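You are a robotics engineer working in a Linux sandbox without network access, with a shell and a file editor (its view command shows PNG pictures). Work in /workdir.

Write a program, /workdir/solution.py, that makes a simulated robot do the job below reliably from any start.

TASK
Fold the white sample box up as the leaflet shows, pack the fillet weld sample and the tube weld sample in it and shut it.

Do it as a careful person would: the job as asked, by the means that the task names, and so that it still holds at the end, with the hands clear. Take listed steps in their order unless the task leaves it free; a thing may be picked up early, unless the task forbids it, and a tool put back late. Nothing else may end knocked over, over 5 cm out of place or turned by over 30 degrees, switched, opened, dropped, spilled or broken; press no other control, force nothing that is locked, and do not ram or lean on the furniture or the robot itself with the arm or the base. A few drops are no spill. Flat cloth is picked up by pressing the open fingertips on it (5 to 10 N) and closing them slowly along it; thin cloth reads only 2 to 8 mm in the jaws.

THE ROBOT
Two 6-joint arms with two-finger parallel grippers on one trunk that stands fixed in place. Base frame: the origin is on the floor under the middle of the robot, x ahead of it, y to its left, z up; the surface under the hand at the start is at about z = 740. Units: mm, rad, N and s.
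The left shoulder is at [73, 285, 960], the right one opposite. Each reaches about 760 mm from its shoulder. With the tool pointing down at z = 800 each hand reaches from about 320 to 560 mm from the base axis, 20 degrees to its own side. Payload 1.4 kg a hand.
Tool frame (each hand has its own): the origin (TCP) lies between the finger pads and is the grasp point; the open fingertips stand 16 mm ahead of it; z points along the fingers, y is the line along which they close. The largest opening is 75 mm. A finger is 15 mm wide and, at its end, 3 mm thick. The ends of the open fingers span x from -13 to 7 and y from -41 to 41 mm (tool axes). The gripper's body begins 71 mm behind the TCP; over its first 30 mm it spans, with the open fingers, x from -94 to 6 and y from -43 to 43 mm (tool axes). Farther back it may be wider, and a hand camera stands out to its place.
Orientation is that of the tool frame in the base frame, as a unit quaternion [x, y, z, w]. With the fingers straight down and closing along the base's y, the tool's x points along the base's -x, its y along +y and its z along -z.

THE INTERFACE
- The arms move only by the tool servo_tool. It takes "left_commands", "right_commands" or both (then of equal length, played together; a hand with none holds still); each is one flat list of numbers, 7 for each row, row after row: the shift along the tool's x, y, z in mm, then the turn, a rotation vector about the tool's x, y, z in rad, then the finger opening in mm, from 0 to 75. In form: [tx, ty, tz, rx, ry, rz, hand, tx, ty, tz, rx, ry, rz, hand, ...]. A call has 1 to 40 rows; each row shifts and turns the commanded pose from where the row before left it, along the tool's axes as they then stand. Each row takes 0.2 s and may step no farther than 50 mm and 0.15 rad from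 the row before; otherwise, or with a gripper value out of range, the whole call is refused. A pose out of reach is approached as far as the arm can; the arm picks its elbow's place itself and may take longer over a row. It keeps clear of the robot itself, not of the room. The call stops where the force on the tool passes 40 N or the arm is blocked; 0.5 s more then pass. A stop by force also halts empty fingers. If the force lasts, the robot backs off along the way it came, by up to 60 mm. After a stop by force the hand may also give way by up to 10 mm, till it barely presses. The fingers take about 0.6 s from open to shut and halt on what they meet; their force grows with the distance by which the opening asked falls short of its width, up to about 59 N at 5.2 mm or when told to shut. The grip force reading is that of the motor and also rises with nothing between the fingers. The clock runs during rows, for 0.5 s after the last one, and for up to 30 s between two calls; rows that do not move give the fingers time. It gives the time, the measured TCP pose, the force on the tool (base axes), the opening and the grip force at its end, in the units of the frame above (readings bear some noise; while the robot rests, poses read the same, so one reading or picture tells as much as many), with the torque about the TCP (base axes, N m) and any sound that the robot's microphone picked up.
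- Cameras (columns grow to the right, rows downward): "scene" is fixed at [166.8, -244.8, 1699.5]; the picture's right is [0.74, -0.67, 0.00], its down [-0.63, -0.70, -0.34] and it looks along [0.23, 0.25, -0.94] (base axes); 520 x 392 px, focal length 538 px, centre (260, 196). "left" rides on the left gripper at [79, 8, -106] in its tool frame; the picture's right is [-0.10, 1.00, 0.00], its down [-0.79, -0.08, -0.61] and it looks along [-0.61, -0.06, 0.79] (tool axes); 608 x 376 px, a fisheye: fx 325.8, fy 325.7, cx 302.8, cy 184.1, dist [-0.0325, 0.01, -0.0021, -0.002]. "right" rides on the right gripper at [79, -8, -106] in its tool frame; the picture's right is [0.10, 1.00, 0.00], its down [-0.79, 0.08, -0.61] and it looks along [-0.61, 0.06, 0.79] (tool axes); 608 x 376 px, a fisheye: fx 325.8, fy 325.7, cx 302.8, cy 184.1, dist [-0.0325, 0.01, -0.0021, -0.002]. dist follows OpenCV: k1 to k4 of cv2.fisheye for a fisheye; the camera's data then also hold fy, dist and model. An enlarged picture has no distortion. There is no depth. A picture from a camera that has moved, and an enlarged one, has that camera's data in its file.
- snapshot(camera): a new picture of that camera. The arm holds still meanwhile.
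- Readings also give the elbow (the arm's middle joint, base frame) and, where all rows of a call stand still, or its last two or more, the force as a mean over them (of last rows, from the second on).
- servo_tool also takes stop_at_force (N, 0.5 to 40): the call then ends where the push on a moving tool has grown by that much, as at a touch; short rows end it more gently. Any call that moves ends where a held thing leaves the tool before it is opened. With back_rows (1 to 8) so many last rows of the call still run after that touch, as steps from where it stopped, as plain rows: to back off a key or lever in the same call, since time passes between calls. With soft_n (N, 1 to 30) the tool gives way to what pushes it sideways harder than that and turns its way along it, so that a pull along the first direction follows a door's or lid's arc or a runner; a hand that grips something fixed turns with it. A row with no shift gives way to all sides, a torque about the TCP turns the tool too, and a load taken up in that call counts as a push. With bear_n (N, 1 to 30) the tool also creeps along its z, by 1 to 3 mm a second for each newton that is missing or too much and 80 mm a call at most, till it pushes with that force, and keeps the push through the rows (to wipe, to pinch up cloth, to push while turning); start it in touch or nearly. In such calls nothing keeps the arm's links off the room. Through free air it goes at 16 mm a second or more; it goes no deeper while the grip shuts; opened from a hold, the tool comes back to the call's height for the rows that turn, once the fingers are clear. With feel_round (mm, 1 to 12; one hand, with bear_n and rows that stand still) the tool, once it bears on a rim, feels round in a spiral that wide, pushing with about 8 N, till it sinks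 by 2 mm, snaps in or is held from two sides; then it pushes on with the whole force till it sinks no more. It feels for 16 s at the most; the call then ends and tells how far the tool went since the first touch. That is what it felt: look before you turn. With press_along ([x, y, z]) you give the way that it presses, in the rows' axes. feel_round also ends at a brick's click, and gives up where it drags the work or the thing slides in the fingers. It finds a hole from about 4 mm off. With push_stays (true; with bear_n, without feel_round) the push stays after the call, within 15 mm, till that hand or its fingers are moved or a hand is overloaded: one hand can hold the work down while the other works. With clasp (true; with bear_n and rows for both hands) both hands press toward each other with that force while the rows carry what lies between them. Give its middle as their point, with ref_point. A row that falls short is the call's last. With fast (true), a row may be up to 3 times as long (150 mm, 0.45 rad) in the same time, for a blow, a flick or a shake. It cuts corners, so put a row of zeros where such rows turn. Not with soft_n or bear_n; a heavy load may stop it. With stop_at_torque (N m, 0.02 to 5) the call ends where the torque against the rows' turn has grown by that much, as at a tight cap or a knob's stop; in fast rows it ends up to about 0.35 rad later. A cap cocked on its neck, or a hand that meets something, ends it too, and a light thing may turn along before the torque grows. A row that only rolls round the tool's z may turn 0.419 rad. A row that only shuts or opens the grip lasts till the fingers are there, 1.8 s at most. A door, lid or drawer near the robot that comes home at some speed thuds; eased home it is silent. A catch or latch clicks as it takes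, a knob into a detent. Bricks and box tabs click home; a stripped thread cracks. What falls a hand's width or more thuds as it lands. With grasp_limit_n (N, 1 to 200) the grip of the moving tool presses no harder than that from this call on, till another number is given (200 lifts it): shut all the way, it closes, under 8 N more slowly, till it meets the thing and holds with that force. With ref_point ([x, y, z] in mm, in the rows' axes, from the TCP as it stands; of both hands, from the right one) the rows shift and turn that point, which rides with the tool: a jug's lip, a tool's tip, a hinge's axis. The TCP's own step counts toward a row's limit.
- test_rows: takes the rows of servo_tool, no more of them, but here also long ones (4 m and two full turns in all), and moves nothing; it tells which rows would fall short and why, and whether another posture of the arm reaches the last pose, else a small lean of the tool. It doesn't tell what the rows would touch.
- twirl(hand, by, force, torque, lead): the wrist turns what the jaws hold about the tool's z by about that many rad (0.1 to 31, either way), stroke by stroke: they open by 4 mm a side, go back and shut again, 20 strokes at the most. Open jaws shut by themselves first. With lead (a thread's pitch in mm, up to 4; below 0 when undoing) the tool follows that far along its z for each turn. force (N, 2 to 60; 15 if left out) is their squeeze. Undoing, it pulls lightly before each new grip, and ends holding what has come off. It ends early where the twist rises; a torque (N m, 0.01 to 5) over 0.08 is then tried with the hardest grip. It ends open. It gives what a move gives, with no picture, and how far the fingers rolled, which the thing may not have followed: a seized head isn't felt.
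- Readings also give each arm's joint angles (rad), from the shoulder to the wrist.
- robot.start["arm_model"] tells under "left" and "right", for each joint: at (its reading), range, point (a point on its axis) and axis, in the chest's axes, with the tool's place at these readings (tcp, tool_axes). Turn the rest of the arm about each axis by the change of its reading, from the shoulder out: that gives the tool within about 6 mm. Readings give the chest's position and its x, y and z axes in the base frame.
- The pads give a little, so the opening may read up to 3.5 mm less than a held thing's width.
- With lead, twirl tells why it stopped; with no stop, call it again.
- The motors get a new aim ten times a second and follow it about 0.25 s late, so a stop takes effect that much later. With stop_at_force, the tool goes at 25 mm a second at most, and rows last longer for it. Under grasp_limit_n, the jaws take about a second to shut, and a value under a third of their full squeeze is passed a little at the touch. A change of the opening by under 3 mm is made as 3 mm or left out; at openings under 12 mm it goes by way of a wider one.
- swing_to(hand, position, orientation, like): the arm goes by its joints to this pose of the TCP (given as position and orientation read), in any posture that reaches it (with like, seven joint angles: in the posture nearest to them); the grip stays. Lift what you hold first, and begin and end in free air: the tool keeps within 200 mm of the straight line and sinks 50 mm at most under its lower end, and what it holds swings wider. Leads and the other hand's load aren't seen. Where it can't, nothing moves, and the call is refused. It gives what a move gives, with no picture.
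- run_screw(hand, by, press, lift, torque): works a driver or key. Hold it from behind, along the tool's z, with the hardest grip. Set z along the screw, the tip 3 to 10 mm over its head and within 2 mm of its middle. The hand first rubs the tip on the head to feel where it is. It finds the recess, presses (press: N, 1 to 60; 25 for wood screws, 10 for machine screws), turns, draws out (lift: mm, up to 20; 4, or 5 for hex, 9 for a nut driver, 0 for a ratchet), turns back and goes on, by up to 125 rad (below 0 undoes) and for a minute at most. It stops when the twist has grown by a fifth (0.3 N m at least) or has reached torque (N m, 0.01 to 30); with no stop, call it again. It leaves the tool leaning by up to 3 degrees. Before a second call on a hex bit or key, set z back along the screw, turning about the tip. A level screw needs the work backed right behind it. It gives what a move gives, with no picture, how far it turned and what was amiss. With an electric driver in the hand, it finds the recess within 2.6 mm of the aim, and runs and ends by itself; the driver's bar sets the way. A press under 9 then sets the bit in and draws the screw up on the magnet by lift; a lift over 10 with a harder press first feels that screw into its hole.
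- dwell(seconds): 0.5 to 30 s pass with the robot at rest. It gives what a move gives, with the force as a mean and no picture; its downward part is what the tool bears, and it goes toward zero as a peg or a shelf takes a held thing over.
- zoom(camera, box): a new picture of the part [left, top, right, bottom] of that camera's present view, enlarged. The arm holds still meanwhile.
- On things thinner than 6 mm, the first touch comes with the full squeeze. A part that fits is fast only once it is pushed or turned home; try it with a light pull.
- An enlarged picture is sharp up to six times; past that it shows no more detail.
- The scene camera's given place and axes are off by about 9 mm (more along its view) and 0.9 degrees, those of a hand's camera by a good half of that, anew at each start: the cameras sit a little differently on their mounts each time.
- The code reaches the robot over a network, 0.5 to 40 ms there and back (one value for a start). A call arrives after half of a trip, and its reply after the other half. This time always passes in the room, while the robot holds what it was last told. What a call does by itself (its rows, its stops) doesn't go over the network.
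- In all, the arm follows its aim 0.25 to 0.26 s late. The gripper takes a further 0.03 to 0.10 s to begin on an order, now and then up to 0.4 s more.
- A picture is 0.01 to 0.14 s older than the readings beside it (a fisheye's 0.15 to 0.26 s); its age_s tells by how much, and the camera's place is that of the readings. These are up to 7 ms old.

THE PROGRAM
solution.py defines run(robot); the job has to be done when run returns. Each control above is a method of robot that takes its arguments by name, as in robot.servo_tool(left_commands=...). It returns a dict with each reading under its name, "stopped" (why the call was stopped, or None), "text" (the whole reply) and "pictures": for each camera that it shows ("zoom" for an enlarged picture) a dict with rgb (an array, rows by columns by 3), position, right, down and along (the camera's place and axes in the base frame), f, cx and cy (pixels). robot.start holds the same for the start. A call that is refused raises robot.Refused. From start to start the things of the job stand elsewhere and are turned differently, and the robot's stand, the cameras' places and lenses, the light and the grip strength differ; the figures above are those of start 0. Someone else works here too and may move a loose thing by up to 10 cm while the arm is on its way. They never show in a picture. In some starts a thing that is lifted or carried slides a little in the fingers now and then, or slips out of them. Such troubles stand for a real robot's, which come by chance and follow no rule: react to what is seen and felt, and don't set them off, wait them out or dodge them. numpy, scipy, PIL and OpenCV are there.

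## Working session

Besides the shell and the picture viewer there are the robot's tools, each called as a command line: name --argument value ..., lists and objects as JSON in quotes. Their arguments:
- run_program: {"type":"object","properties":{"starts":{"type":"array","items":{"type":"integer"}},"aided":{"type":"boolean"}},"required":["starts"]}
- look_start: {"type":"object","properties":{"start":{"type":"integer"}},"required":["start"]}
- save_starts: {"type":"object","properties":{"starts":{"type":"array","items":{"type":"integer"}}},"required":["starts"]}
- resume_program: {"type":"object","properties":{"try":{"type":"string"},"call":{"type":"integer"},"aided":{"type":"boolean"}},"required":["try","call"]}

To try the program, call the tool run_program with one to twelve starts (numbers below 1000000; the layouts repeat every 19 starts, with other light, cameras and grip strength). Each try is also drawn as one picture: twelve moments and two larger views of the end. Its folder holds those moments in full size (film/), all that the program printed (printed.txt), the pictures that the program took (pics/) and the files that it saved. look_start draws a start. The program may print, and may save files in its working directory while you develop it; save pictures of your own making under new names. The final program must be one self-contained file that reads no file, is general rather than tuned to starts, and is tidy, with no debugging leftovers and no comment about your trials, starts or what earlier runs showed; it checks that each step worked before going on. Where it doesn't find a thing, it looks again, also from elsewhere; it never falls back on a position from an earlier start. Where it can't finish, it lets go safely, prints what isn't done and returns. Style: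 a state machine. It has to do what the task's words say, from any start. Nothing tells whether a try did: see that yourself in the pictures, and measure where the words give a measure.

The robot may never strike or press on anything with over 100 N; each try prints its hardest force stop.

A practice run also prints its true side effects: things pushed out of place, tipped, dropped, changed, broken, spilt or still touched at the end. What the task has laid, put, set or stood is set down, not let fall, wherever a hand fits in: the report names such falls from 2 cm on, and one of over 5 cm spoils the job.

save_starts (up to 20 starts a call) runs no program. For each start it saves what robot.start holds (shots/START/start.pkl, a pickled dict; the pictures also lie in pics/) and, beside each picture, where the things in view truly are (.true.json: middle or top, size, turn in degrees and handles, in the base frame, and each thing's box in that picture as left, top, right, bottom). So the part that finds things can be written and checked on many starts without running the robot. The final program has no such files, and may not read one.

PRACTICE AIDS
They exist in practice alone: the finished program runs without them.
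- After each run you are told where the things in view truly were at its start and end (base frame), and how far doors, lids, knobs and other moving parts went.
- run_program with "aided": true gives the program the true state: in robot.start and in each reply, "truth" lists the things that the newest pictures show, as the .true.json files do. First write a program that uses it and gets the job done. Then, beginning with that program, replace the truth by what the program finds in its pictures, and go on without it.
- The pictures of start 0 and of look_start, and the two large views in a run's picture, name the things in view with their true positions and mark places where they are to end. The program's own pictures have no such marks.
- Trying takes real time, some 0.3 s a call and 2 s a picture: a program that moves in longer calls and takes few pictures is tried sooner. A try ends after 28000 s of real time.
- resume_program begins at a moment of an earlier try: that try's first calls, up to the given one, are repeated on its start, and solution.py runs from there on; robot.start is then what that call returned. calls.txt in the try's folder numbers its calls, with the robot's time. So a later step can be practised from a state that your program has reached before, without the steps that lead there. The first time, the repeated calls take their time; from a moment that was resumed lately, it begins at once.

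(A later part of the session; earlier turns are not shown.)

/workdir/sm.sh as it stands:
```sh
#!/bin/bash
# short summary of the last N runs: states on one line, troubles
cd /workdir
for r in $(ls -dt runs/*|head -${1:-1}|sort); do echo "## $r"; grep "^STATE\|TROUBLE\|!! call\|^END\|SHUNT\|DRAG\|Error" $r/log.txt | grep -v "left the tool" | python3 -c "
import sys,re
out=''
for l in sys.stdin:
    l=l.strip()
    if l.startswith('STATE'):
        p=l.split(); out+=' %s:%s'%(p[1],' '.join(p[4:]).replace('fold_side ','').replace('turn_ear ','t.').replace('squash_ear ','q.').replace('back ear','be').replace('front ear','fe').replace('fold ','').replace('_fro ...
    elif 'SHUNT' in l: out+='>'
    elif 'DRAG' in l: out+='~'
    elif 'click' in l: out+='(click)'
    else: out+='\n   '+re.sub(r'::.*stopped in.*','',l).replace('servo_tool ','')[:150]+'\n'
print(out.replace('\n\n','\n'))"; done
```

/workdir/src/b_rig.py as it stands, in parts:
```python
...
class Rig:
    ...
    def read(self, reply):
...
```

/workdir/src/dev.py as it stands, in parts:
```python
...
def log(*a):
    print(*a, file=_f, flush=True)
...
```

```bash
cd /workdir; ./sm.sh 10 | uniq | cut -c1-620
```

```text
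## runs/111_start24
 0:survey 35:side+~ 81:side+ 99:side-> 147:t.be+ 162:q.be+ 174:t.be- 181:q.be- 193:t.fe+ 215:q.fe+ 232:t.fe-> 255:q.fe- 269:front 298:front 320:nudge side+ 334:nudge side- 348:roll(click) 376:pack 401:pack 425:wing+> 462:wing-> 502:flap 548:raise 573:shut 612:check
   END t1115 cpu182 None S+=91 S-=90 fe-=90 F=90 T=83 I=96 B=88 L=94 w-=90 fl=86

## runs/111_start26
 0:survey 35:side+ 68:side+ 85:side-> 131:side- 151:t.be+> 181:q.be+ 193:t.be-> 220:q.be- 232:t.fe+> 257:q.fe+ 274:t.fe- 281:q.fe- 297:front 327:nudge side+ 343:nudge side- 357:roll(click) 403:pack 428:pack 454:wing+> 498:wing-> 539:flap 572:raise 594:raise 608:shut 638:check
   END t1177 cpu190 None S+=91 S-=91 be-=90 F=90 T=82 I=97 B=88 L=93 w+=90 w-=91 fl=87

## runs/111_start35
 0:survey 35:side+~~ 86:side+ 106:side-> 149:t.be+ 164:q.be+ 176:t.be- 183:q.be- 195:t.fe+> 220:q.fe+ 232:t.fe-> 255:q.fe- 269:front 300:front 322:front 353:front 397:front> 431:nudge side+> 455:roll>(click) 492:pack 510:pack 536:pack 562:wing+> 597:wing-> 630:wing- 651:flap 683:raise 707:raise 723:shut 763:check
   END t1338 cpu229 None S+=89 S-=89 be-=90 F=90 T=80 I=100 B=88 L=91 w+=90 w-=90

## runs/111_start38
 0:survey 35:side+ 64:side+ 80:side-> 145:side- 174:side- 210:side- 234:side- 258:side-
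   END t471 cpu67 fold side failed S+=89 be+=-38 be-=-3 fe+=-38 fe-=1 box=303,104,742,64,0

## runs/111_start39
 0:survey 35:side+ 66:side- 108:t.be+ 125:q.be+ 137:t.be- 152:q.be-> 184:t.fe+> 209:q.fe+ 221:t.fe-> 246:q.fe- 258:front 290:nudge side+ 306:nudge side- 322:roll>(click) 362:pack 384:pack 399:wing+> 438:wing-> 479:flap 509:raise 533:shut 562:check
   END t1040 cpu139 None S+=89 S-=91 F=90 T=85 I=95 B=88 L=92 w-=90 fl=88

## runs/111_start40
 0:survey 35:side+~ 80:side-> 124:side- 149:t.be+ 164:q.be+ 177:t.be- 194:q.be- 216:t.fe+> 241:q.fe+ 253:t.fe- 270:q.fe- 292:front 322:nudge side+ 336:nudge side- 342:roll(click) 383:pack 408:pack 433:wing+> 473:wing-> 511:flap 544:raise 571:shut 601:check
   END t1150 cpu208 None S+=89 S-=91 be-=90 F=90 T=82 I=97 B=88 L=92 w-=90 fl=88

## runs/111_start41
 0:survey 35:side+~ 79:side-> 125:side+> 164:side- 193:t.be+> 218:q.be+ 230:t.be- 247:q.be- 267:t.fe+> 292:q.fe+ 312:t.fe-> 335:q.fe- 357:front 388:front 410:front 439:front> 495:nudge side+ 508:nudge side-> 532:roll>(click) 571:pack 599:pack 627:wing+> 661:wing+ 684:wing-> 736:flap 768:raise 792:shut 829:check
   END t1555 cpu273 None S+=91 S-=89 be-=90 F=90 T=82 I=97 B=88 L=91 w+=91 w-=89 fl=89

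## runs/111_start42
 0:survey 35:side+ 61:side+ 101:side-> 154:t.be+ 169:q.be+ 182:t.be- 189:q.be- 201:t.fe+ 218:q.fe+ 232:t.fe->> 265:q.fe- 277:front 309:nudge side+> 333:nudge side- 349:roll>(click) 391:pack 425:pack 451:wing+> 487:wing-> 528:flap 559:raise 583:shut 611:check
   END t1113 cpu165 None S+=89 S-=89 be-=90 fe-=90 F=90 T=85 I=94 B=88 L=91 w-=90 fl=89

## runs/111_start43
 0:survey 35:side+~ 81:side-> 124:side- 141:t.be+> 168:q.be+ 180:t.be-> 207:q.be- 219:t.fe+ 236:q.fe+ 248:t.fe- 255:q.fe- 269:front 298:nudge side+ 314:nudge side- 330:roll(click) 358:pack 389:pack 405:wing+> 443:wing- 475:flap 508:raise 532:shut 565:check
   END t1033 cpu157 None S+=91 S-=91 F=90 T=83 I=96 B=88 L=94 w-=90 fl=86

## runs/111_start44
 0:survey 33:side+~ 73:side- 110:t.be+> 135:q.be+ 156:t.be- 173:q.be- 198:t.fe+ 215:q.fe+ 227:t.fe-> 250:q.fe- 264:front>
   !! call 279 stopped in row 7 (left hand): the force on the tool passed its limit at 40 N (the readings are from after the stop); the commanded pose is
   TROUBLE 279 the left hand was stopped at its work: stopped in row 7 (left hand): the force on the tool passed its limit at 40 N (the readings are from
 279:front 307:nudge side+ 321:nudge side- 337:roll>
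   !! call 376 None :: right hand out of reach, approached as far as the arm can: row 1 (row 1: the arm can't take that pose from this posture; short by 
(click) 389:pack 411:pack 428:wing+
   TROUBLE 428 no room to work on the wing+
 428:wing-> 471:wing+>
   TROUBLE 473 the right hand cannot reach
 475:wing+> 508:flap 541:raise> 573:shut 609:check
   END t1145 cpu161 None S+=90 S-=90 be-=90 fe-=90 F=90 T=84 I=96 B=88 L=93 w+=90 w-=90 fl=87
```

```bash
cd /workdir && sed -n '/STATE 35/,$p' runs/111_start38/log.txt | cut -c1-170 | grep -v "spot"
```

```text
STATE 35 t31 cpu4 fold_side side+
  look 38 r 0.91/181 err [-4 -1  0] 
  look 43 l 0.73/161 err [-4 -1  0] 
 job 44 l z[ -2   0 -10] x[ 2 10  0] hold [-35   0] z[ 0  5 -8] 
   under: [0 0 0] S+=11 box=299,5,741,30,0 | rise 3 [2 0 3] S+=54 box=298,5,741,30,0 
   top [-2  1  1] presses 1 S+=159 be+=-69 fe+=-69
  look 61 l 0.97/159 err [-2  0  0] be+? 
  look 64 l 0.92/220 err [-2 -1  0] 
  = S+=84 be+=-34 fe+=-34 | est S+=84 be+=-34 fe+=-34
STATE 64 t72 cpu7 fold_side side+
  look 67 l 0.97/125 err [-2 -1  0] 
 job 68 l z[-4 -3 -9] x[-1  9 -3] hold [-35   0] z[ 0  5 -8] 
   top [-1  4 -1] presses 1 S+=160 be+=-75 fe+=-75
  look 77 l 0.97/141 err [-3 -1  0] be+? fe+? 
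  look 80 l 0.94/195 err [-2 -1  0] 
  = S+=91 be+=-38 fe+=-39 | est S+=90 be+=-39 fe+=-38
STATE 80 t95 cpu10 fold_side side-
 SHUNT [300. 105.  60.]
  look 88 l 0.75/244 err [-3 -1  0] 
  look 93 l 0.76/249 err [-3  3  0] 
  -> S+=89 box=298,98,742,60,0
  look 96 l 0.67/333 err [-4  0  0] 
  look 101 r 0.75/133 err [-4 -1  0] 
 job 102 r z[  2   0 -10] x[ 2 10  0] hold [ 35 -30] z[ -3  -2 -10] 
   under: [0 0 0] S-=10 box=298,99,741,60,0 | rise 3 [-2  0  6] S-=55 
   top [-44   0 -18] presses 4 S-=85 be-=-14 fe-=2
  look 124 r 0.91/94 err [-4 -1  0] fe-+4 be-? 
  look 127 r 0.89/88 err [-5 -1  0] fe-+3 be-? 
  look 130 r 0.93/72 err [-4 -1  0] fe-+3 be-? 
  look 133 r FAIL err [-4 -1  0] fe-+3 be-? 
  look 139 l 0.79/102 err [-6 -1  0] fe-+4 be-? 
  look 142 l 0.78/136 err [-5  0  0] be-? 
  look 145 l 0.91/134 err [-6  0  0] 
  = S-=48 be-=-3 fe-=1 box=298,99,742,60,0 | est S-=49 be-=-3 fe-=3
STATE 145 t222 cpu37 fold_side side-
  look 148 l 0.71/309 err [-6  0  0] 
  look 153 r 0.79/108 err [-6  1  0] 
 job 154 r z[ 4  3 -9] x[-1  9  3] hold [35  0] z[ -3   0 -10] 
   top [-44   3 -22] presses 4 S-=75 box=298,100,741,60,0
  look 168 r 0.83/89 err [-4 -1  0] be-? fe-? 
  look 171 r 0.85/156 err [-6 -2  0] be-? 
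  look 174 r 0.67/49 err [-6 -1  0] 
  = S-=48 box=299,100,741,61,0 | est 
STATE 174 t272 cpu42 fold_side side-
  look 177 r 0.84/126 err [-6 -2  0] 
 job 178 r z[ 2  3 -9] x[-1  9  3] hold [35  0] z[ -3   0 -10] 
   top [-41   1 -20] presses 4 S-=84 be-=-12 box=299,101,741,61,0
  look 192 r 0.90/99 err [-6 -2  0] be-? 
  look 195 r 0.88/89 err [-6 -2  0] be-? 
  look 198 r FAIL err [-6 -2  0] be-? 
  look 201 r 0.91/59 err [-6 -2  0] be-? 
  look 207 l 0.63/124 err [-7 -1  0] be-? 
  look 210 l 0.73/158 err [-6  0  0] be--3 
  = S-=48 be-=-2 box=299,101,742,61,0 | est be-=-5
STATE 210 t333 cpu49 fold_side side-
  look 213 l 0.76/292 err [-5  0  0] be--3 
  look 218 r 0.83/128 err [-7  1  0] be--3 
 job 219 r z[ 4  0 -9] x[ 0 10  0] hold [35 30] z[ -3   0 -10] 
   top [-45   4 -23] presses 4 S-=74 box=299,101,741,61,0
  look 231 r 0.83/114 err [-7 -1  0] be-? fe-? 
  look 234 r 0.71/268 err [-5  0  0] be-+3 
  = S-=48 box=301,102,741,62,0 | est be-=1
STATE 234 t374 cpu55 fold_side side-
  look 237 r 0.87/138 err [-5 -1  0] be-+3 
 job 238 r z[ 2  3 -9] x[-1  9  3] hold [35 30] z[ -3   0 -10] 
   top [-41   1 -20] presses 4 S-=84 be-=-12 box=301,103,741,62,0
  look 252 r 0.91/113 err [-5 -1  0] fe-+3 be-? 
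  look 255 r FAIL err [-5 -1  0] fe-+3 be-? 
  look 258 r 0.60/263 err [-5 -3  0] be--29 
  = S-=48 be-=-3 box=302,103,741,63,0 | est S-=50 be-=-32
STATE 258 t417 cpu61 fold_side side-
  look 261 r 0.72/97 err [-4 -4  0] be--29 
 job 262 r z[ 4  3 -9] x[-1  9  3] hold [35 30] z[ -3   0 -10] 
   top [-41   0 -23] presses 4 S-=78 box=302,104,741,63,0
  look 276 r 0.86/81 err [-7 -2  0] be-? fe-? 
  look 279 r 0.84/166 err [-6  0  0] be-? 
  look 282 r 0.74/56 err [-6  0  0] 
  = S-=48 box=303,104,741,64,0 | est be-=-3
END t471 cpu67 fold side failed S+=89 be+=-38 be-=-3 fe+=-38 fe-=1 box=303,104,742,64,0
```

```bash
cd /workdir && cat > t63.py <<'E'
import glob,re,sys,collections
rows=[]
for f in sorted(glob.glob('runs/*/log.txt')):
    if int(f.split('/')[1][:3]) not in map(int,sys.argv[1].split(',')): continue
    cur=None
    for l in open(f).read().split('\n'):
        if l.startswith('STATE'):
            cur=None
            if re.search(r'fold|raise',l): cur=dict(run=f.split('start')[1].split('/')[0],n=l.split()[1],what=l.split()[-1],job='',under='',res=''); rows.append(cur)
        elif cur and l.startswith(' job'): cur['job']=re.sub(r'\s+',' ',l[9:]).strip()
        elif cur and ('under:' in l or l.startswith('   top')): cur['under']+=re.sub(r'\s+',' ',re.sub(r'box=\d+,-?\d+,\d+,|[bf]e.=\S+|under:|presses','',l))
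        elif cur and l.startswith('  =') and not cur['res']: cur['res']=re.sub(r'box=\S+|[bf]e.=\S+','',l[4:].split('|')[0])
        elif cur and 'TROUBLE' in l: cur['under']+='TROUBLE'
st=collections.defaultdict(lambda:[0,0])
for i,r in enumerate(rows):
    again=i+1<len(rows) and rows[i+1]['run']==r['run'] and rows[i+1]['what']==r['what']
    k=r['what']; st[k][0]+=1; st[k][1]+=again
    if (again or len(sys.argv)>3) and re.search(sys.argv[2] if len(sys.argv)>2 else '.',r['what']): print('*'*again+r['run'],r['n'],r['what'],r['job'],'|',r['under'][:120],'=>',r['res'][:30])
print(dict(st))
E
python3 t63.py 111 | grep -v "^\*38"
```

```text
*24 35 side+ z[ -2 0 -10] x[ -2 -10 0] hold [-35 0] z[ 3 -2 -10] |  [0 0 0] S+=12 4,0 | rise 3 [2 0 4] S+=54  top [19 3 -9] 4 S+=144  => S+=84   
*24 269 front r z[ 0 2 -10] x[-10 2 0] hold [ 0 10] z[ 3 0 -10] |  [ 1 -1 0] F=4 T=2 I=2 -30,0 | rise 3 [4 4 0] F=0 T=-0 I=-0  top [4 9 1]  =>  
*26 35 side+ z[ -2 0 -10] x[ -2 -10 0] hold [-35 -30] z[ 7 0 -7] |  [0 0 0] S+=11 -6,0 | rise 4 [2 1 4] S+=54 -5,0  top [-5 1 2] 2 S+=151 -5,0 => S+=85   
*26 85 side- l z[ 2 0 -10] x[ 2 -10 0] hold [ 35 -60] z[ -3 2 -10] |  [ 0 1 -1] S-=12 | rise 3 [5 3 5] S-=61 -31,0  top [1 3 1] 1 S-=159  => S-=84   
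*26 572 raise_lid l z[ 0 -6 -8] x[-10 0 0] hold [ 0 -78] z[ 0 5 -8] |  [ 1 -1 2] F=90 L=3 | rise 0 [ 1 -1 2]  top [-1 -7 1] L=-0 =>  
*35 35 side+ z[ -2 0 -10] x[ -2 -10 0] hold [-35 0] z[ 3 2 -10] |  [0 0 2] S+=13 6,0 | rise 3 [3 1 3] S+=52  top [19 0 -8] 4 S+=141 6,0 => S+=83   
*35 269 front r z[ 0 2 -10] x[-10 2 0] hold [ 0 10] z[ 3 0 -10] |  [ 0 -1 1] F=3 T=3 I=3 -35,0 | rise 3 [ 1 2 -3] F=0 T=-0 I=-0  top [4 9 3]  =>  
*35 300 front r z[ 0 2 -10] x[-10 2 0] hold [ 0 10] z[ 3 0 -10] |  [ 0 -1 1] F=3 T=3 I=2 | rise 3 [ 2 2 -2] F=0 T=-0 I=-0  top [ 3 10 4]  =>  
*35 322 front r z[ 0 2 -10] x[-10 2 0] hold [ 0 10] z[ 3 0 -10] |  [ 0 -1 1] F=4 T=3 I=2 | rise 3 [ 3 2 -4] F=0 T=-0 I=-0  top [3 9 3]  =>  
*35 353 front r z[ 0 2 -10] x[-10 2 0] hold [ 0 10] z[ 3 0 -10] |  [ 0 -1 1] F=4 T=2 I=2 | rise 3 [ 3 2 -3] F=0 T=-0 I=-0  top [3 9 3]  =>  
*35 597 wing- r z[ 2 0 -10] x[ -2 -10 0] hold [ 40 280] z[ -3 -2 -10] |  => w-=1  
*35 683 raise_lid l z[ 0 -6 -8] x[-10 0 0] hold [ 0 -78] z[ 0 5 -8] |  [ 1 -1 2] L=3 | rise 0 [ 1 -1 2]  top [-2 -7 -3] L=-0 =>  
*40 80 side- l z[ 2 0 -10] x[-2 10 0] hold [5 0] z[-3 5 -8] |  [0 0 0] S-=11 5,0 | rise 3 [-4 1 2] S-=52  top [0 0 1] 1 S-=160  => S-=84   
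*41 357 front r z[ 0 2 -10] x[-10 2 0] hold [ 0 10] z[ 0 0 -10] |  [ 1 -1 3] F=4 T=3 I=3 -38,0 | rise 3 [ 3 0 -1] F=0 T=-1 I=-0  top [ 3 10 7]  =>  
*41 388 front r z[ 0 2 -10] x[-10 2 0] hold [ 0 10] z[ 0 0 -10] |  [ 1 -1 3] F=4 T=3 I=2 | rise 3 [ 3 0 -2] F=1 T=-1 I=-0  top [ 3 10 6]  =>  
*41 410 front r z[ 0 2 -10] x[-10 2 0] hold [ 0 10] z[ 0 0 -10] |  [ 1 -1 1] F=4 T=3 I=2 | rise 3 [ 3 0 -1] F=1 T=-0 I=-0  top [4 9 8]  =>  
*41 627 wing+ l z[ -2 0 -10] x[ -2 -10 0] hold [-40 215] z[ 3 -2 -10] |  =>  
*42 35 side+ z[ -2 0 -10] x[ 2 -10 0] hold [-35 0] z[ 2 -3 -10] |  =>  
*43 81 side- l z[ 2 0 -10] x[ 2 -10 0] hold [ 35 -60] z[ -3 2 -10] |  [ 0 0 -1] S-=10 | rise 4 [4 1 9] S-=61 -31,0  top [1 1 1] 1 S-=160  => S-=84   
*44 264 front  | TROUBLE => 
*44 471 wing+  | TROUBLE => 
{'side+': [16, 5], 'side-': [19, 8], 'front': [18, 9], 'wing+': [12, 2], 'wing-': [10, 1], 'flap': [9, 0], 'raise_lid': [11, 2]}
```

```bash
cd /workdir && ls runs/111_start38/film | tr '\n' ' '; ls runs/111_start38/pics | grep png | tr '\n' ' '; cat mont.py
```

```text
00_0s.png 01_14s.png 02_33s.png 03_56s.png 04_82s.png 05_124s.png 06_156s.png 07_200s.png 08_248s.png 09_314s.png 10_388s.png 11_471s.png 000_left.png 000_right.png 000_scene.png 005_scene.png 008_left.png 011_left.png 015_left.png 019_left.png 020_scene.png 026_right.png 029_right.png 032_right.png 036_right.png 037_scene.png 043_right.png 050_left.png 072_left.png 075_left.png 079_left.png 091_left.png 095_left.png 106_left.png 112_left.png 116_left.png 122_right.png 148_right.png 151_right.png 154_right.png 158_right.png 165_left.png 168_left.png 172_left.png 175_left.png 181_right.png 198_right.png 201_right.png 204_right.png 208_right.png 224_right.png 227_right.png 231_right.png 234_right.png 241_left.png 244_left.png 247_left.png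 252_right.png 267_right.png 270_right.png 273_right.png 289_right.png 293_right.png 296_right.png 299_right.png 315_right.png 318_right.png 321_right.png import sys
from PIL import Image, ImageDraw
def mont(out,files,cols=3,scale=1.0):
    ims=[Image.open(f).convert('RGB') for f in files]
    if scale!=1: ims=[i.resize((int(i.width*scale),int(i.height*scale)),Image.LANCZOS) for i in ims]
    w=max(i.width for i in ims);h=max(i.height for i in ims)
    cols=min(cols,len(ims))
    W=Image.new('RGB',(w*cols,h*((len(ims)+cols-1)//cols)))
    d=ImageDraw.Draw(W)
    for j,i in enumerate(ims):
        W.paste(i,(w*(j%cols),h*(j//cols))); d.text((w*(j%cols)+3,h*(j//cols)+3),files[j].split('/')[-1],fill=(255,255,0))
    W.save(out)
if __name__=='__main__':
    mont(sys.argv[1],sys.argv[4:],int(sys.argv[2]),float(sys.argv[3]))
```

View /workdir/runs/111_start38/film.png

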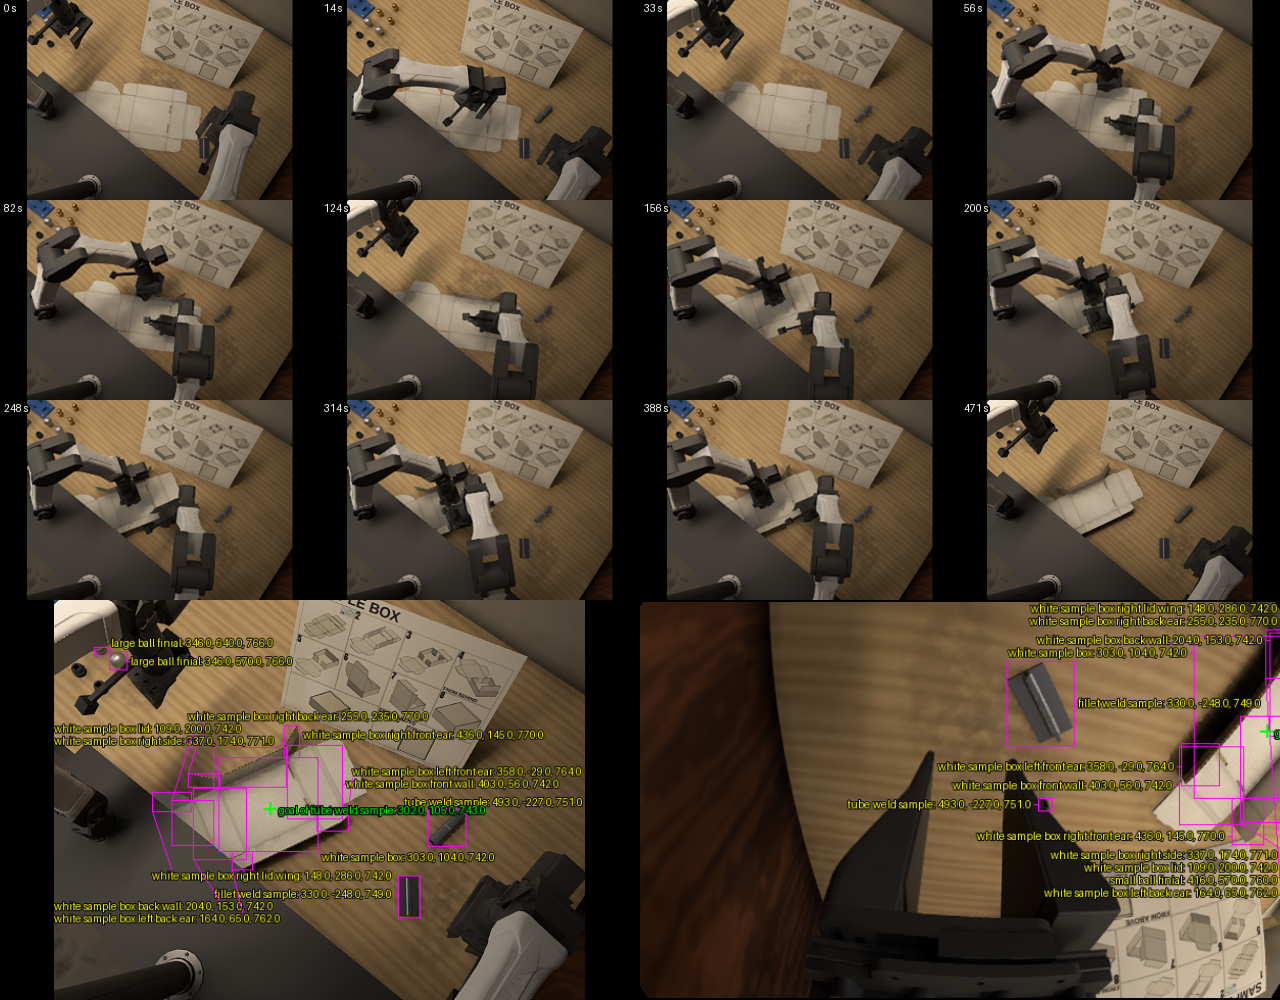

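```bash
cd /workdir && cat src/f_plan.py && grep -n -A32 "def slide_cost" src/e_world.py && python3 mont.py tmp/m.png 2 1 runs/111_start38/pics/158_right.png runs/111_start38/pics/168_left.png runs/111_start38/pics/234_right.png runs/111_start38/pics/244_left.png
```

```text
# Balls (x, y, z, radius) round one finger and round the gripper in the tool frame, and round the wrist at its knuckle.
FINGER_BALLS = np.array([(7, -9, 4, 5), (-4, 9, -3, 10), (0, 20, -58, 8), (-36, 16, -46, 9), (-58, 28, -78, 7)], float)
GRIPPER_BALLS = np.array([(x, s * y, z, r) for x, y, z, r in ((-15, 43, -94, 11), (-51, 33, -101, 8), (-98, 30, -74, 11))
                          for s in (1, -1)] + [(-44, 0, -152, 30), (-54, 11, -159, 35), (88, 3, -129, 13), (40, 0, -116, 11)], float)
WRIST_BALLS = np.array([(73, 0, 0, 36), (53, 0, -43, 30), (8, 0, -64, 50)], float)
FOREARM_STOPS, UPPER_ARM_STOPS = np.array([0.2, 0.4, 0.6, 0.8, 1.0]), np.array([0.18, 0.36, 0.54])
RADII = np.concatenate([FINGER_BALLS[:, 3], FINGER_BALLS[:, 3], GRIPPER_BALLS[:, 3], WRIST_BALLS[:, 3], [33, 33, 33, 35, 42, 38, 38, 38]])
PAST_FINGERS, WRIST_TO_ELBOW, TO_ELBOW = slice(2 * len(FINGER_BALLS), None), slice(-13, -3), slice(-3)
LENS = np.array([82.0, 0.0, -116.0])
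AMPLE, TRUNK_MARGIN = 25.0, 12.0


def arm_balls(hand, q, opening):
    T, points, axes = arm_at(hand, q)
    shift = np.asarray(opening)[..., None, None] * [0, 0.5, 0] + np.zeros(q.shape[:-1] + (1, 3))
    local = np.concatenate([(FINGER_BALLS[:, :3] + shift) * [1, s, 1] for s in (1, -1)]
                           + [GRIPPER_BALLS[:, :3] * [1, SIDE[hand], 1] + 0 * shift], -2)
    shoulder, elbow, wrist, knuckle = (points[..., k, None, :] for k in (1, 2, 3, 4))
    ahead = -SIDE[hand] * axes[..., 4, None, :]
    return np.concatenate([local @ np.swapaxes(T[..., :3, :3], -1, -2) + T[..., None, :3, 3],
                           knuckle - WRIST_BALLS[:, :1] * ahead + WRIST_BALLS[:, 2:3] * (knuckle - wrist) / WRIST,
                           wrist + FOREARM_STOPS[:, None] * (elbow - wrist), elbow + UPPER_ARM_STOPS[:, None] * (shoulder - elbow)], -2)


def outside(excess):
    """The distance from a box, given how far a point lies beyond each pair of its faces."""
    return np.linalg.norm(np.maximum(excess, 0), axis=-1) + np.minimum(excess.max(-1), 0)


def trunk_gap(balls):
    platform = outside(np.maximum(PLATFORM[0] - balls, balls - PLATFORM[1]))
    post = outside(np.stack([np.hypot(balls[..., 0] - ROOT[0], np.abs(balls[..., 1]) - ROOT[1]) - 57,
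                             np.maximum(balls[..., 2] - 1023, 880 - balls[..., 2])], -1))
    return (np.minimum(platform, post) - RADII)[..., TO_ELBOW].min(-1)


def arms_gap(one, other):
    """The least gap between one arm along its whole way and each pose of the other."""
    a = one.reshape(-1, 3)
    square = dot(a, a) + dot(other, other)[..., None] - 2 * other @ a.T
    gaps = np.sqrt(np.maximum(square, 0)) - np.tile(RADII, len(a) // len(RADII))
    return (gaps.min(-1) - RADII).min(-1) + 6


def gripper_gap(points, opening):
    """How far points in the tool frame are from the fingers, the gripper's body and its camera."""
    x, y, z = np.moveaxis(points, -1, 0)
    across = np.abs(y) - opening / 2
    back, thick = np.interp(z, (-62, -8, 16), (-75, -24, -13)), np.interp(z, (-62, -8, 16), (33, 9, 3.5))
    finger = np.maximum.reduce([x - 7, 0.8 * (back - x), -across, 0.93 * (across - thick), z - 16, -62 - z])
    body = np.maximum.reduce([x - 7, -94 - x, np.abs(y) - np.maximum(45, opening / 2 + 36), z + 62, -200 - z])
    return np.minimum.reduce([finger, body, np.linalg.norm(points - LENS, axis=-1) - 24])


def panel_points(outline, spacing=9.0):
    low, high = outline.min(0), outline.max(0)
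    grid = np.stack(np.meshgrid(*(np.linspace(a, b, 2 + int((b - a) / spacing)) for a, b in zip(low, high))), -1).reshape(-1, 2)
    flat = np.vstack([grid[depth_inside(half_planes(outline), grid) > -0.1], outline])
    return np.column_stack([flat, np.zeros(len(flat))])


PANEL_POINTS = dict(zip(NAMES, map(panel_points, OUTLINES)))


def card_points(angles, but=()):
    """Points on the panels that stand up from the table, in the box frame."""
    points = np.vstack([apply(T, PANEL_POINTS[name]) for name, T in panel_poses(angles).items() if name not in but])
    return points[points[:, 2] > 6]


def arm_room(world, hand, T):
    """A quick measure of the room that an arm has at poses, by its reach, its joints' ends, the walls and the trunk."""
    q, stretch = world.joints(hand, T)
    room = np.minimum.reduce([4 * stretch, np.degrees(q[:, 2] - FOREARM_BEND) - 5, spare_turn(q),
                              world.table.wall_gap(T[:, :3, 3] - 200 * T[:, :3, 2]) - 50])
    near = (room > 0) & (T[:, 0, 3] < 360)
    room[near] = np.minimum(room[near], trunk_gap(arm_balls(hand, q[near], 30.0)) - TRUNK_MARGIN)
    return room


class Poses:
    """Poses of one hand in the base frame, with how much room the arm has at each."""

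    def __init__(self, world, hand, T, opening, push, point=TIP):
        self.hand, self.T, self.opening = hand, T, opening + np.zeros(len(T))
        self.q, stretch = world.joints(hand, T)
        asked = loaded(hand, self.q, push + np.zeros((len(T), 3)), point)
        self.read, self.asked = arm_balls(hand, self.q, self.opening), arm_balls(hand, asked, self.opening)
        self.true = arm_balls(hand, joints_for(hand, T)[0], self.opening)
        bend = np.minimum(self.q[:, 2], asked[:, 2]) - FOREARM_BEND
        offset = np.linalg.norm(self.asked[:, 0] - self.read[:, 0], axis=1)
        self.room = np.minimum.reduce([4 * stretch, np.degrees(bend) - 5, spare_turn(self.q), spare_turn(asked) + 4,
                                       (MOST_OFFSET + 35 - offset) / 2, np.where(T[:, 2, :3] @ TIP + T[:, 2, 3] > TABLE - 3, np.inf, 0),
                                       np.minimum(trunk_gap(self.read), trunk_gap(self.asked)) - TRUNK_MARGIN,
                                       (self.true[:, :, 2] - RADII - TABLE)[:, PAST_FINGERS].min(1),
                                       (world.table.wall_gap(self.true) - RADII).min(1)])

    def pick(self, index):
        part = copy.copy(self)
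        for name, value in vars(self).items():
            setattr(part, name, value if name == 'hand' else value[index])
        return part

    def gap_to(self, points, ease=0.0):
        """The room left to these points of the base frame; ease is added for light things that are meant to be near."""
        if not len(points):
            return np.full(len(self.T), AMPLE)
        local = (points - self.T[:, None, :3, 3]) @ self.T[:, :3, :3]
        arm, radii = self.true[:, WRIST_TO_ELBOW], RADII[WRIST_TO_ELBOW]
        square = dot(points, points) + dot(arm, arm)[..., None] - 2 * arm @ points.T
        gap = np.minimum(gripper_gap(local, self.opening[:, None]).min(1), (np.sqrt(np.abs(square.min(-1))) - radii).min(1))
        return gap + ease

    def gap_from(self, other):
        """The room between each of these poses and all of the other hand's."""
        return np.minimum(arms_gap(other.asked, self.asked) - 10, arms_gap(other.true, self.true) - 14)


def tightness(room, margin=0.0):
    """What little room costs, the more so with a margin; none at all rules a pose out."""
    return np.where(room > 0, np.maximum(AMPLE + margin - room, 0) ** 2 / AMPLE, np.inf)
138:    def slide_cost(self, places):
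139-        """What it costs to slide the box to these places close by other things; infinite where it would meet one or leave the table."""
140-        home, frames = self.belief.x[BOX], panel_poses(self.angles)
141-        outline = np.vstack([apply(frames[NAMES[k]], [*p, 0.0]) for k, p in zip(EDGE_PANEL[::4], EDGE_PLACE[::4])])
142-        way = home + np.linspace(0, 1, 6)[:, None, None] * (places - home)
143-        turned = (outline[:, 0] + 1j * outline[:, 1]) * np.exp(1j * way[..., 2:])
144-        points = way[..., None, :2] + np.stack([turned.real, turned.imag], -1)
145-        gap = np.minimum(self.table.gap(points).min(-1), self.table.gap(points[..., outline[:, 2] < 30, :], self.loose).min(-1))
146-        depth = self.table.depth(way)
147-        free = (gap.min(0) >= np.minimum(gap[0], 14)) & (depth.min(0) >= np.minimum(depth[0], 75))
148-        return np.where(free, np.maximum(34 - gap[1:].min(0), 0) ** 2 / 50 + np.maximum(120 - depth[-1], 0) ** 2 / 200, np.inf)
149-
150-    def kept_play(self, hand, read):
151-        step = inv(self.last_look[hand]) @ read
152-        return 0.8 * math.exp(-np.linalg.norm(step[:3, 3]) / 150 - np.linalg.norm(rotvec(step[:3, :3])) / 0.6)
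153-
154-    def tool(self, hand, read=None):
155-        read = self.rig.at[hand] if read is None else read
156-        return arm_truth(hand, read, self.belief.x, self.kept_play(hand, read))[0]
157-
158-    def joints(self, hand, T, play=0.0):
159-        """The joint readings at which the tool truly stands at T, and the arm's stretch left."""
160-        true, stretch = joints_for(hand, inv(foot_error(hand, self.belief.x)) @ T)
161-        q = true - joint_slip(hand, true, self.belief.x, play)[0]
162-        return true - joint_slip(hand, q, self.belief.x, play)[0], stretch
163-
164-    def reading_for(self, hand, T):
165-        """The pose that the readings show when the tool truly stands at T."""
166-        rough = arm_at(hand, self.joints(hand, T)[0])[0]
167-        return arm_at(hand, self.joints(hand, T, self.kept_play(hand, rough))[0])[0]
168-
169-    def camera(self, view, x):
170-        """The true place of a view's camera, and its twist by the state."""
```

View /workdir/tmp/m.png

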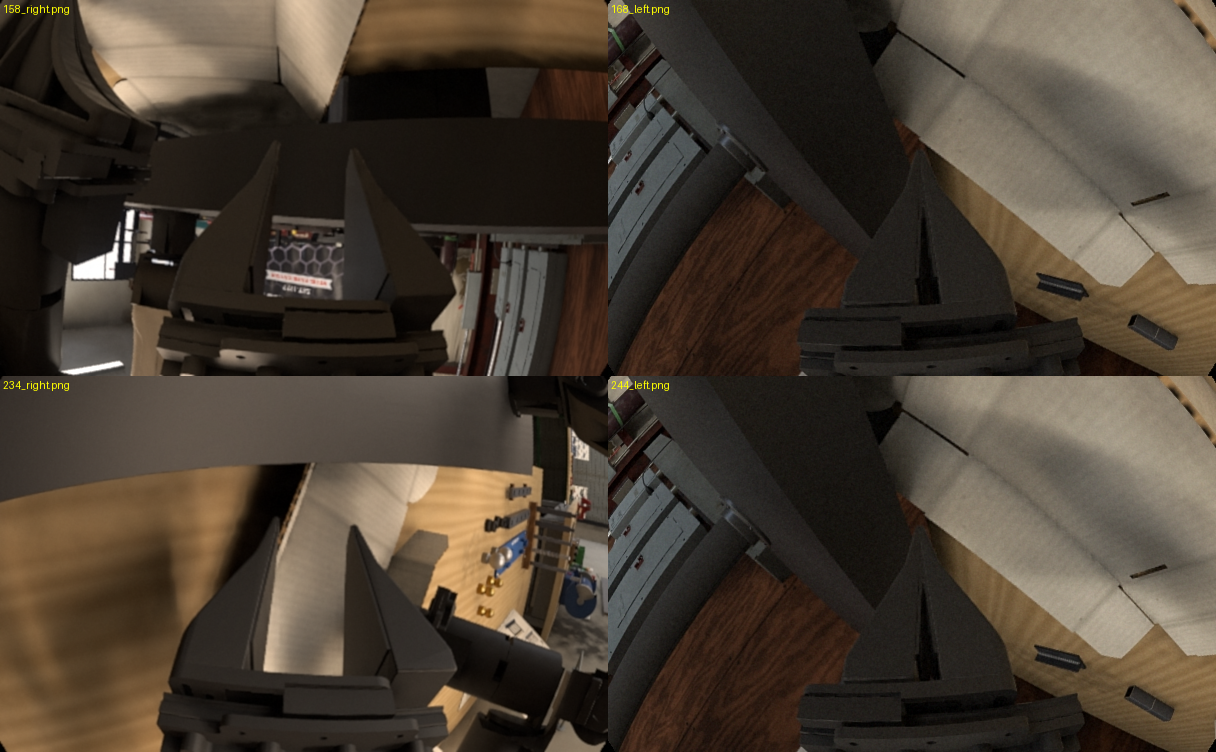

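```bash
cd /workdir && grep -n "PLATFORM" src/a_base.py; python3 t63.py 111 front all | cut -c1-200; python3 t63.py 101,106 front all | cut -c1-170
```

```text
*24 269 front r z[ 0 2 -10] x[-10 2 0] hold [ 0 10] z[ 3 0 -10] |  [ 1 -1 0] F=4 T=2 I=2 -30,0 | rise 3 [4 4 0] F=0 T=-0 I=-0  top [4 9 1]  =>  
24 298 front r z[ 0 2 -10] x[-10 2 0] hold [ 0 10] z[ 3 0 -10] |  [1 0 0] F=4 T=2 I=2 | rise 3 [1 4 5] F=40 T=12 I=11  top [0 2 1] F=74 T=8 I=7 => F=27 T=1 I=1 
26 297 front r z[ 0 2 -10] x[-10 2 0] hold [-25 10] z[ 0 0 -10] |  [ 1 0 -1] F=4 T=2 I=1 -17,0 | rise 3 [1 0 2] F=37 T=12 I=11  top [0 3 4] F=73 T=8 I=7 => F=27 T=0 I=0 
*35 269 front r z[ 0 2 -10] x[-10 2 0] hold [ 0 10] z[ 3 0 -10] |  [ 0 -1 1] F=3 T=3 I=3 -35,0 | rise 3 [ 1 2 -3] F=0 T=-0 I=-0  top [4 9 3]  =>  
*35 300 front r z[ 0 2 -10] x[-10 2 0] hold [ 0 10] z[ 3 0 -10] |  [ 0 -1 1] F=3 T=3 I=2 | rise 3 [ 2 2 -2] F=0 T=-0 I=-0  top [ 3 10 4]  =>  
*35 322 front r z[ 0 2 -10] x[-10 2 0] hold [ 0 10] z[ 3 0 -10] |  [ 0 -1 1] F=4 T=3 I=2 | rise 3 [ 3 2 -4] F=0 T=-0 I=-0  top [3 9 3]  =>  
*35 353 front r z[ 0 2 -10] x[-10 2 0] hold [ 0 10] z[ 3 0 -10] |  [ 0 -1 1] F=4 T=2 I=2 | rise 3 [ 3 2 -3] F=0 T=-0 I=-0  top [3 9 3]  =>  
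35 397 front r z[ 0 2 -10] x[-10 -2 0] hold [-25 10] z[ 0 0 -10] |  [0 0 1] F=4 T=2 I=2 -15,0 | rise 3 [0 1 3] F=39 T=11 I=10  top [1 3 5] F=75 T=8 I=7 => F=26 T=0 I=1 
39 258 front r z[ 0 2 -10] x[-10 -2 0] hold [-25 10] z[ 0 0 -10] |  [ 0 -1 -1] F=3 T=2 I=2 -1,0 | rise 3 [0 0 1] F=36 T=13 I=12  top [2 8 2] F=78 T=8 I=7 => F=28 T=1 I=1 
40 292 front r z[ 0 2 -10] x[-10 -2 0] hold [ 0 10] z[ 2 -3 -10] |  [ 0 -1 0] F=4 T=2 I=2 -16,0 | rise 3 [0 0 3] F=38 T=12 I=11  top [2 6 2] F=76 T=8 I=7 => F=27 T=0 I=1 
*41 357 front r z[ 0 2 -10] x[-10 2 0] hold [ 0 10] z[ 0 0 -10] |  [ 1 -1 3] F=4 T=3 I=3 -38,0 | rise 3 [ 3 0 -1] F=0 T=-1 I=-0  top [ 3 10 7]  =>  
*41 388 front r z[ 0 2 -10] x[-10 2 0] hold [ 0 10] z[ 0 0 -10] |  [ 1 -1 3] F=4 T=3 I=2 | rise 3 [ 3 0 -2] F=1 T=-1 I=-0  top [ 3 10 6]  =>  
*41 410 front r z[ 0 2 -10] x[-10 2 0] hold [ 0 10] z[ 0 0 -10] |  [ 1 -1 1] F=4 T=3 I=2 | rise 3 [ 3 0 -1] F=1 T=-0 I=-0  top [4 9 8]  =>  
41 439 front r z[ 0 2 -10] x[-10 -2 0] hold [25 10] z[ 3 -2 -10] |  [1 0 4] F=4 T=3 I=2 -15,0 | rise 3 [ 0 -5 0] F=36 T=11 I=10  top [2 5 9] F=76 T=8 I=7 => F=28 T=1 I=1  
42 277 front r z[ 0 2 -10] x[-10 -2 0] hold [-25 10] z[ 0 0 -10] |  [0 0 0] F=4 T=3 I=3 -8,0 | rise 3 [0 4 4] F=40 T=12 I=11  top [1 6 5] F=76 T=8 I=7 => F=27 T=0 I=1 
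43 269 front r z[ 0 2 -10] x[-10 2 0] hold [-25 10] z[ 0 0 -10] |  [0 0 0] F=4 T=2 I=2 -29,0 | rise 3 [0 1 3] F=39 T=11 I=10  top [0 4 3] F=74 T=8 I=7 => F=27 T=0 I=1 
*44 264 front  | TROUBLE => 
44 279 front r z[ 0 2 -10] x[-10 2 0] hold [ 0 10] z[ 2 -3 -10] |  [1 0 0] F=4 T=2 I=2 -60,0 | rise 3 [-1 0 3] F=37 T=12 I=11  top [-1 3 2] F=74 T=8 I=7 => F=28 T=1 I=1 
{'side+': [16, 5], 'side-': [19, 8], 'front': [18, 9], 'wing+': [12, 2], 'wing-': [10, 1], 'flap': [9, 0], 'raise_lid': [11, 2]}
21 308 front r z[ 0 2 -10] x[-10 -2 0] hold [ 0 10] z[ 2 -3 -10] |  F=4 T=2 I=2 -2,0 | rise [1 4 2] F=42 T=12 I=11 | top [1 5 3] F=76 T=7 I=7 => F=28 T=1 I=1 
24 328 front r z[ 0 2 -10] x[-10 -2 0] hold [-25 10] z[ 0 0 -10] |  F=4 T=2 I=2 0,0 | rise [0 1 2] F=39 T=12 I=11 | top [1 4 4] F=76 T=8 I=7 => F=29 T=1 I=1 
28 280 front r z[ 0 2 -10] x[-10 -2 0] hold [-25 10] z[ 0 0 -10] |  F=4 T=2 I=2 -2,0 | rise [ 0 -2 1] F=37 T=12 I=11 | top [1 4 2] F=75 T=8 I=7 => F=27 T=0 I=1 
29 302 front r z[ 0 2 -10] x[-10 -2 0] hold [25 10] z[ 3 -2 -10] |  F=4 T=2 I=2 -14,0 | rise [0 0 2] F=38 T=11 I=10 | top [1 6 6] F=75 T=8 I=8 => F=28 T=1 I=1 
30 374 front r z[ 0 2 -10] x[-10 -2 0] hold [-25 10] z[ 0 0 -10] |  F=4 T=2 I=1 2,0 | rise [2 3 3] F=43 T=9 I=9 | top [1 5 0] F=77 T=7 I=6 => F=27 T=0 I=1 
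32 289 front r z[ 0 2 -10] x[-10 2 0] hold [ 0 10] z[ 0 0 -10] |  F=4 T=2 I=2 -22,0 | rise [2 0 2] F=38 T=12 I=11 | top [1 2 4] F=72 T=8 I=8 => F=28 T=1 I=1 
33 367 front r z[ 0 2 -10] x[-10 -2 0] hold [-25 10] z[ 0 0 -10] |  F=2 T=2 I=2 30,0 | rise [-1 2 3] F=38 T=12 I=11 30,0 | top [0 6 2] F=75 T=8 I=7 => F=27 T=0 I=1 
34 279 front r z[ 0 2 -10] x[10 -2 0] hold [ 0 10] z[ 0 0 -10] |  F=5 T=3 I=2 -31,0 | rise [ 0 -3 1] F=37 T=11 I=10 | top [0 3 8] F=74 T=9 I=8 => F=26 T=0 I=1 
20 244 front r z[ 0 2 -10] x[-10 -2 0] hold [-25 10] z[ 0 0 -10] |  F=4 T=2 I=2 -1,0 | rise [-1 -2 1] F=36 T=12 I=11 | top [1 5 3] F=75 T=8 I=7 => F=27 T=0 I=1 
*22 299 front r z[ 0 2 -10] x[-10 2 0] hold [ 0 10] z[ 3 0 -10] |  F=3 T=2 I=2 -37,0 | rise [-3 1 -4] F=1 T=-1 I=-1 | top [2 9 6]  =>  
22 334 front r z[ 0 2 -10] x[-10 2 0] hold [ 0 10] z[ 3 0 -10] |  F=4 T=2 I=2 -37,0 | rise [-1 -4 2] F=35 T=12 I=11 | top [0 3 5] F=73 T=8 I=7 => F=27 T=0 I=1 
23 316 front r z[ 0 2 -10] x[-10 2 0] hold [25 10] z[ 3 -2 -10] |  F=5 T=3 I=2 -23,0 | rise [0 0 2] F=38 T=11 I=10 | top [0 3 6] F=73 T=9 I=8 => F=28 T=1 I=1 
25 328 front r z[ 0 2 -10] x[-10 -2 0] hold [-25 10] z[ 0 0 -10] |  F=3 T=1 I=2 -22,0 | rise [2 4 3] F=43 T=10 I=9 | top [ 2 5 -2] F=76 T=8 I=7 => F=26 T=0 I=0 
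*27 295 front r z[ 0 2 -10] x[-10 2 0] hold [-25 10] z[ 0 0 -10] |  F=4 T=2 I=2 -19,0 | rise [ 1 -1 0] F=37 T=12 I=11 | top [-1 1 4] F=72 T=8 I=7 => F=27 T=1 I=1 
27 449 front r z[ 0 2 -10] x[-10 0 0] hold [ 0 10] z[ 2 -3 -10] |  F=5 -25,0 | rise [-3 6 0] S-=84 F=26 T=2 I=2 | top [ 0 7 -7] F=78 T=6 I=5 => F=27 T=0 I=1 
31 253 front r z[ 0 2 -10] x[-10 -2 0] hold [ 0 10] z[ 2 -3 -10] |  F=4 T=2 I=2 -6,0 | rise [ 0 -2 1] F=36 T=13 I=12 -6,0 | top [2 5 2] F=76 T=8 I=7 => F=28 T=1 I=1 
35 263 front r z[ 0 2 -10] x[-10 2 0] hold [ 0 45] z[ 0 0 -10] |  F=4 T=3 I=2 -30,0 | rise [ 0 -1 2] F=37 T=12 I=11 | top [1 3 4] F=74 T=8 I=8 => F=27 T=1 I=1 
36 254 front r z[ 0 2 -10] x[-10 -2 0] hold [-25 10] z[ 0 0 -10] |  F=4 T=2 I=2 -14,0 | rise [0 0 3] F=40 T=11 I=10 | top [2 3 3] F=76 T=8 I=7 => F=27 T=0 I=1 
37 281 front r z[ 0 2 -10] x[-10 -2 0] hold [ 0 10] z[ 0 0 -10] |  F=4 T=2 I=2 0,0 | rise [ 0 -2 1] F=38 T=12 I=11 | top [1 3 2] F=75 T=7 I=7 => F=28 T=1 I=1 
{'side+': [39, 21], 'side-': [19, 2], 'front': [19, 2], 'wing+': [20, 3], 'wing-': [21, 4], 'flap': [17, 0], 'raise_lid': [23, 6]}
```

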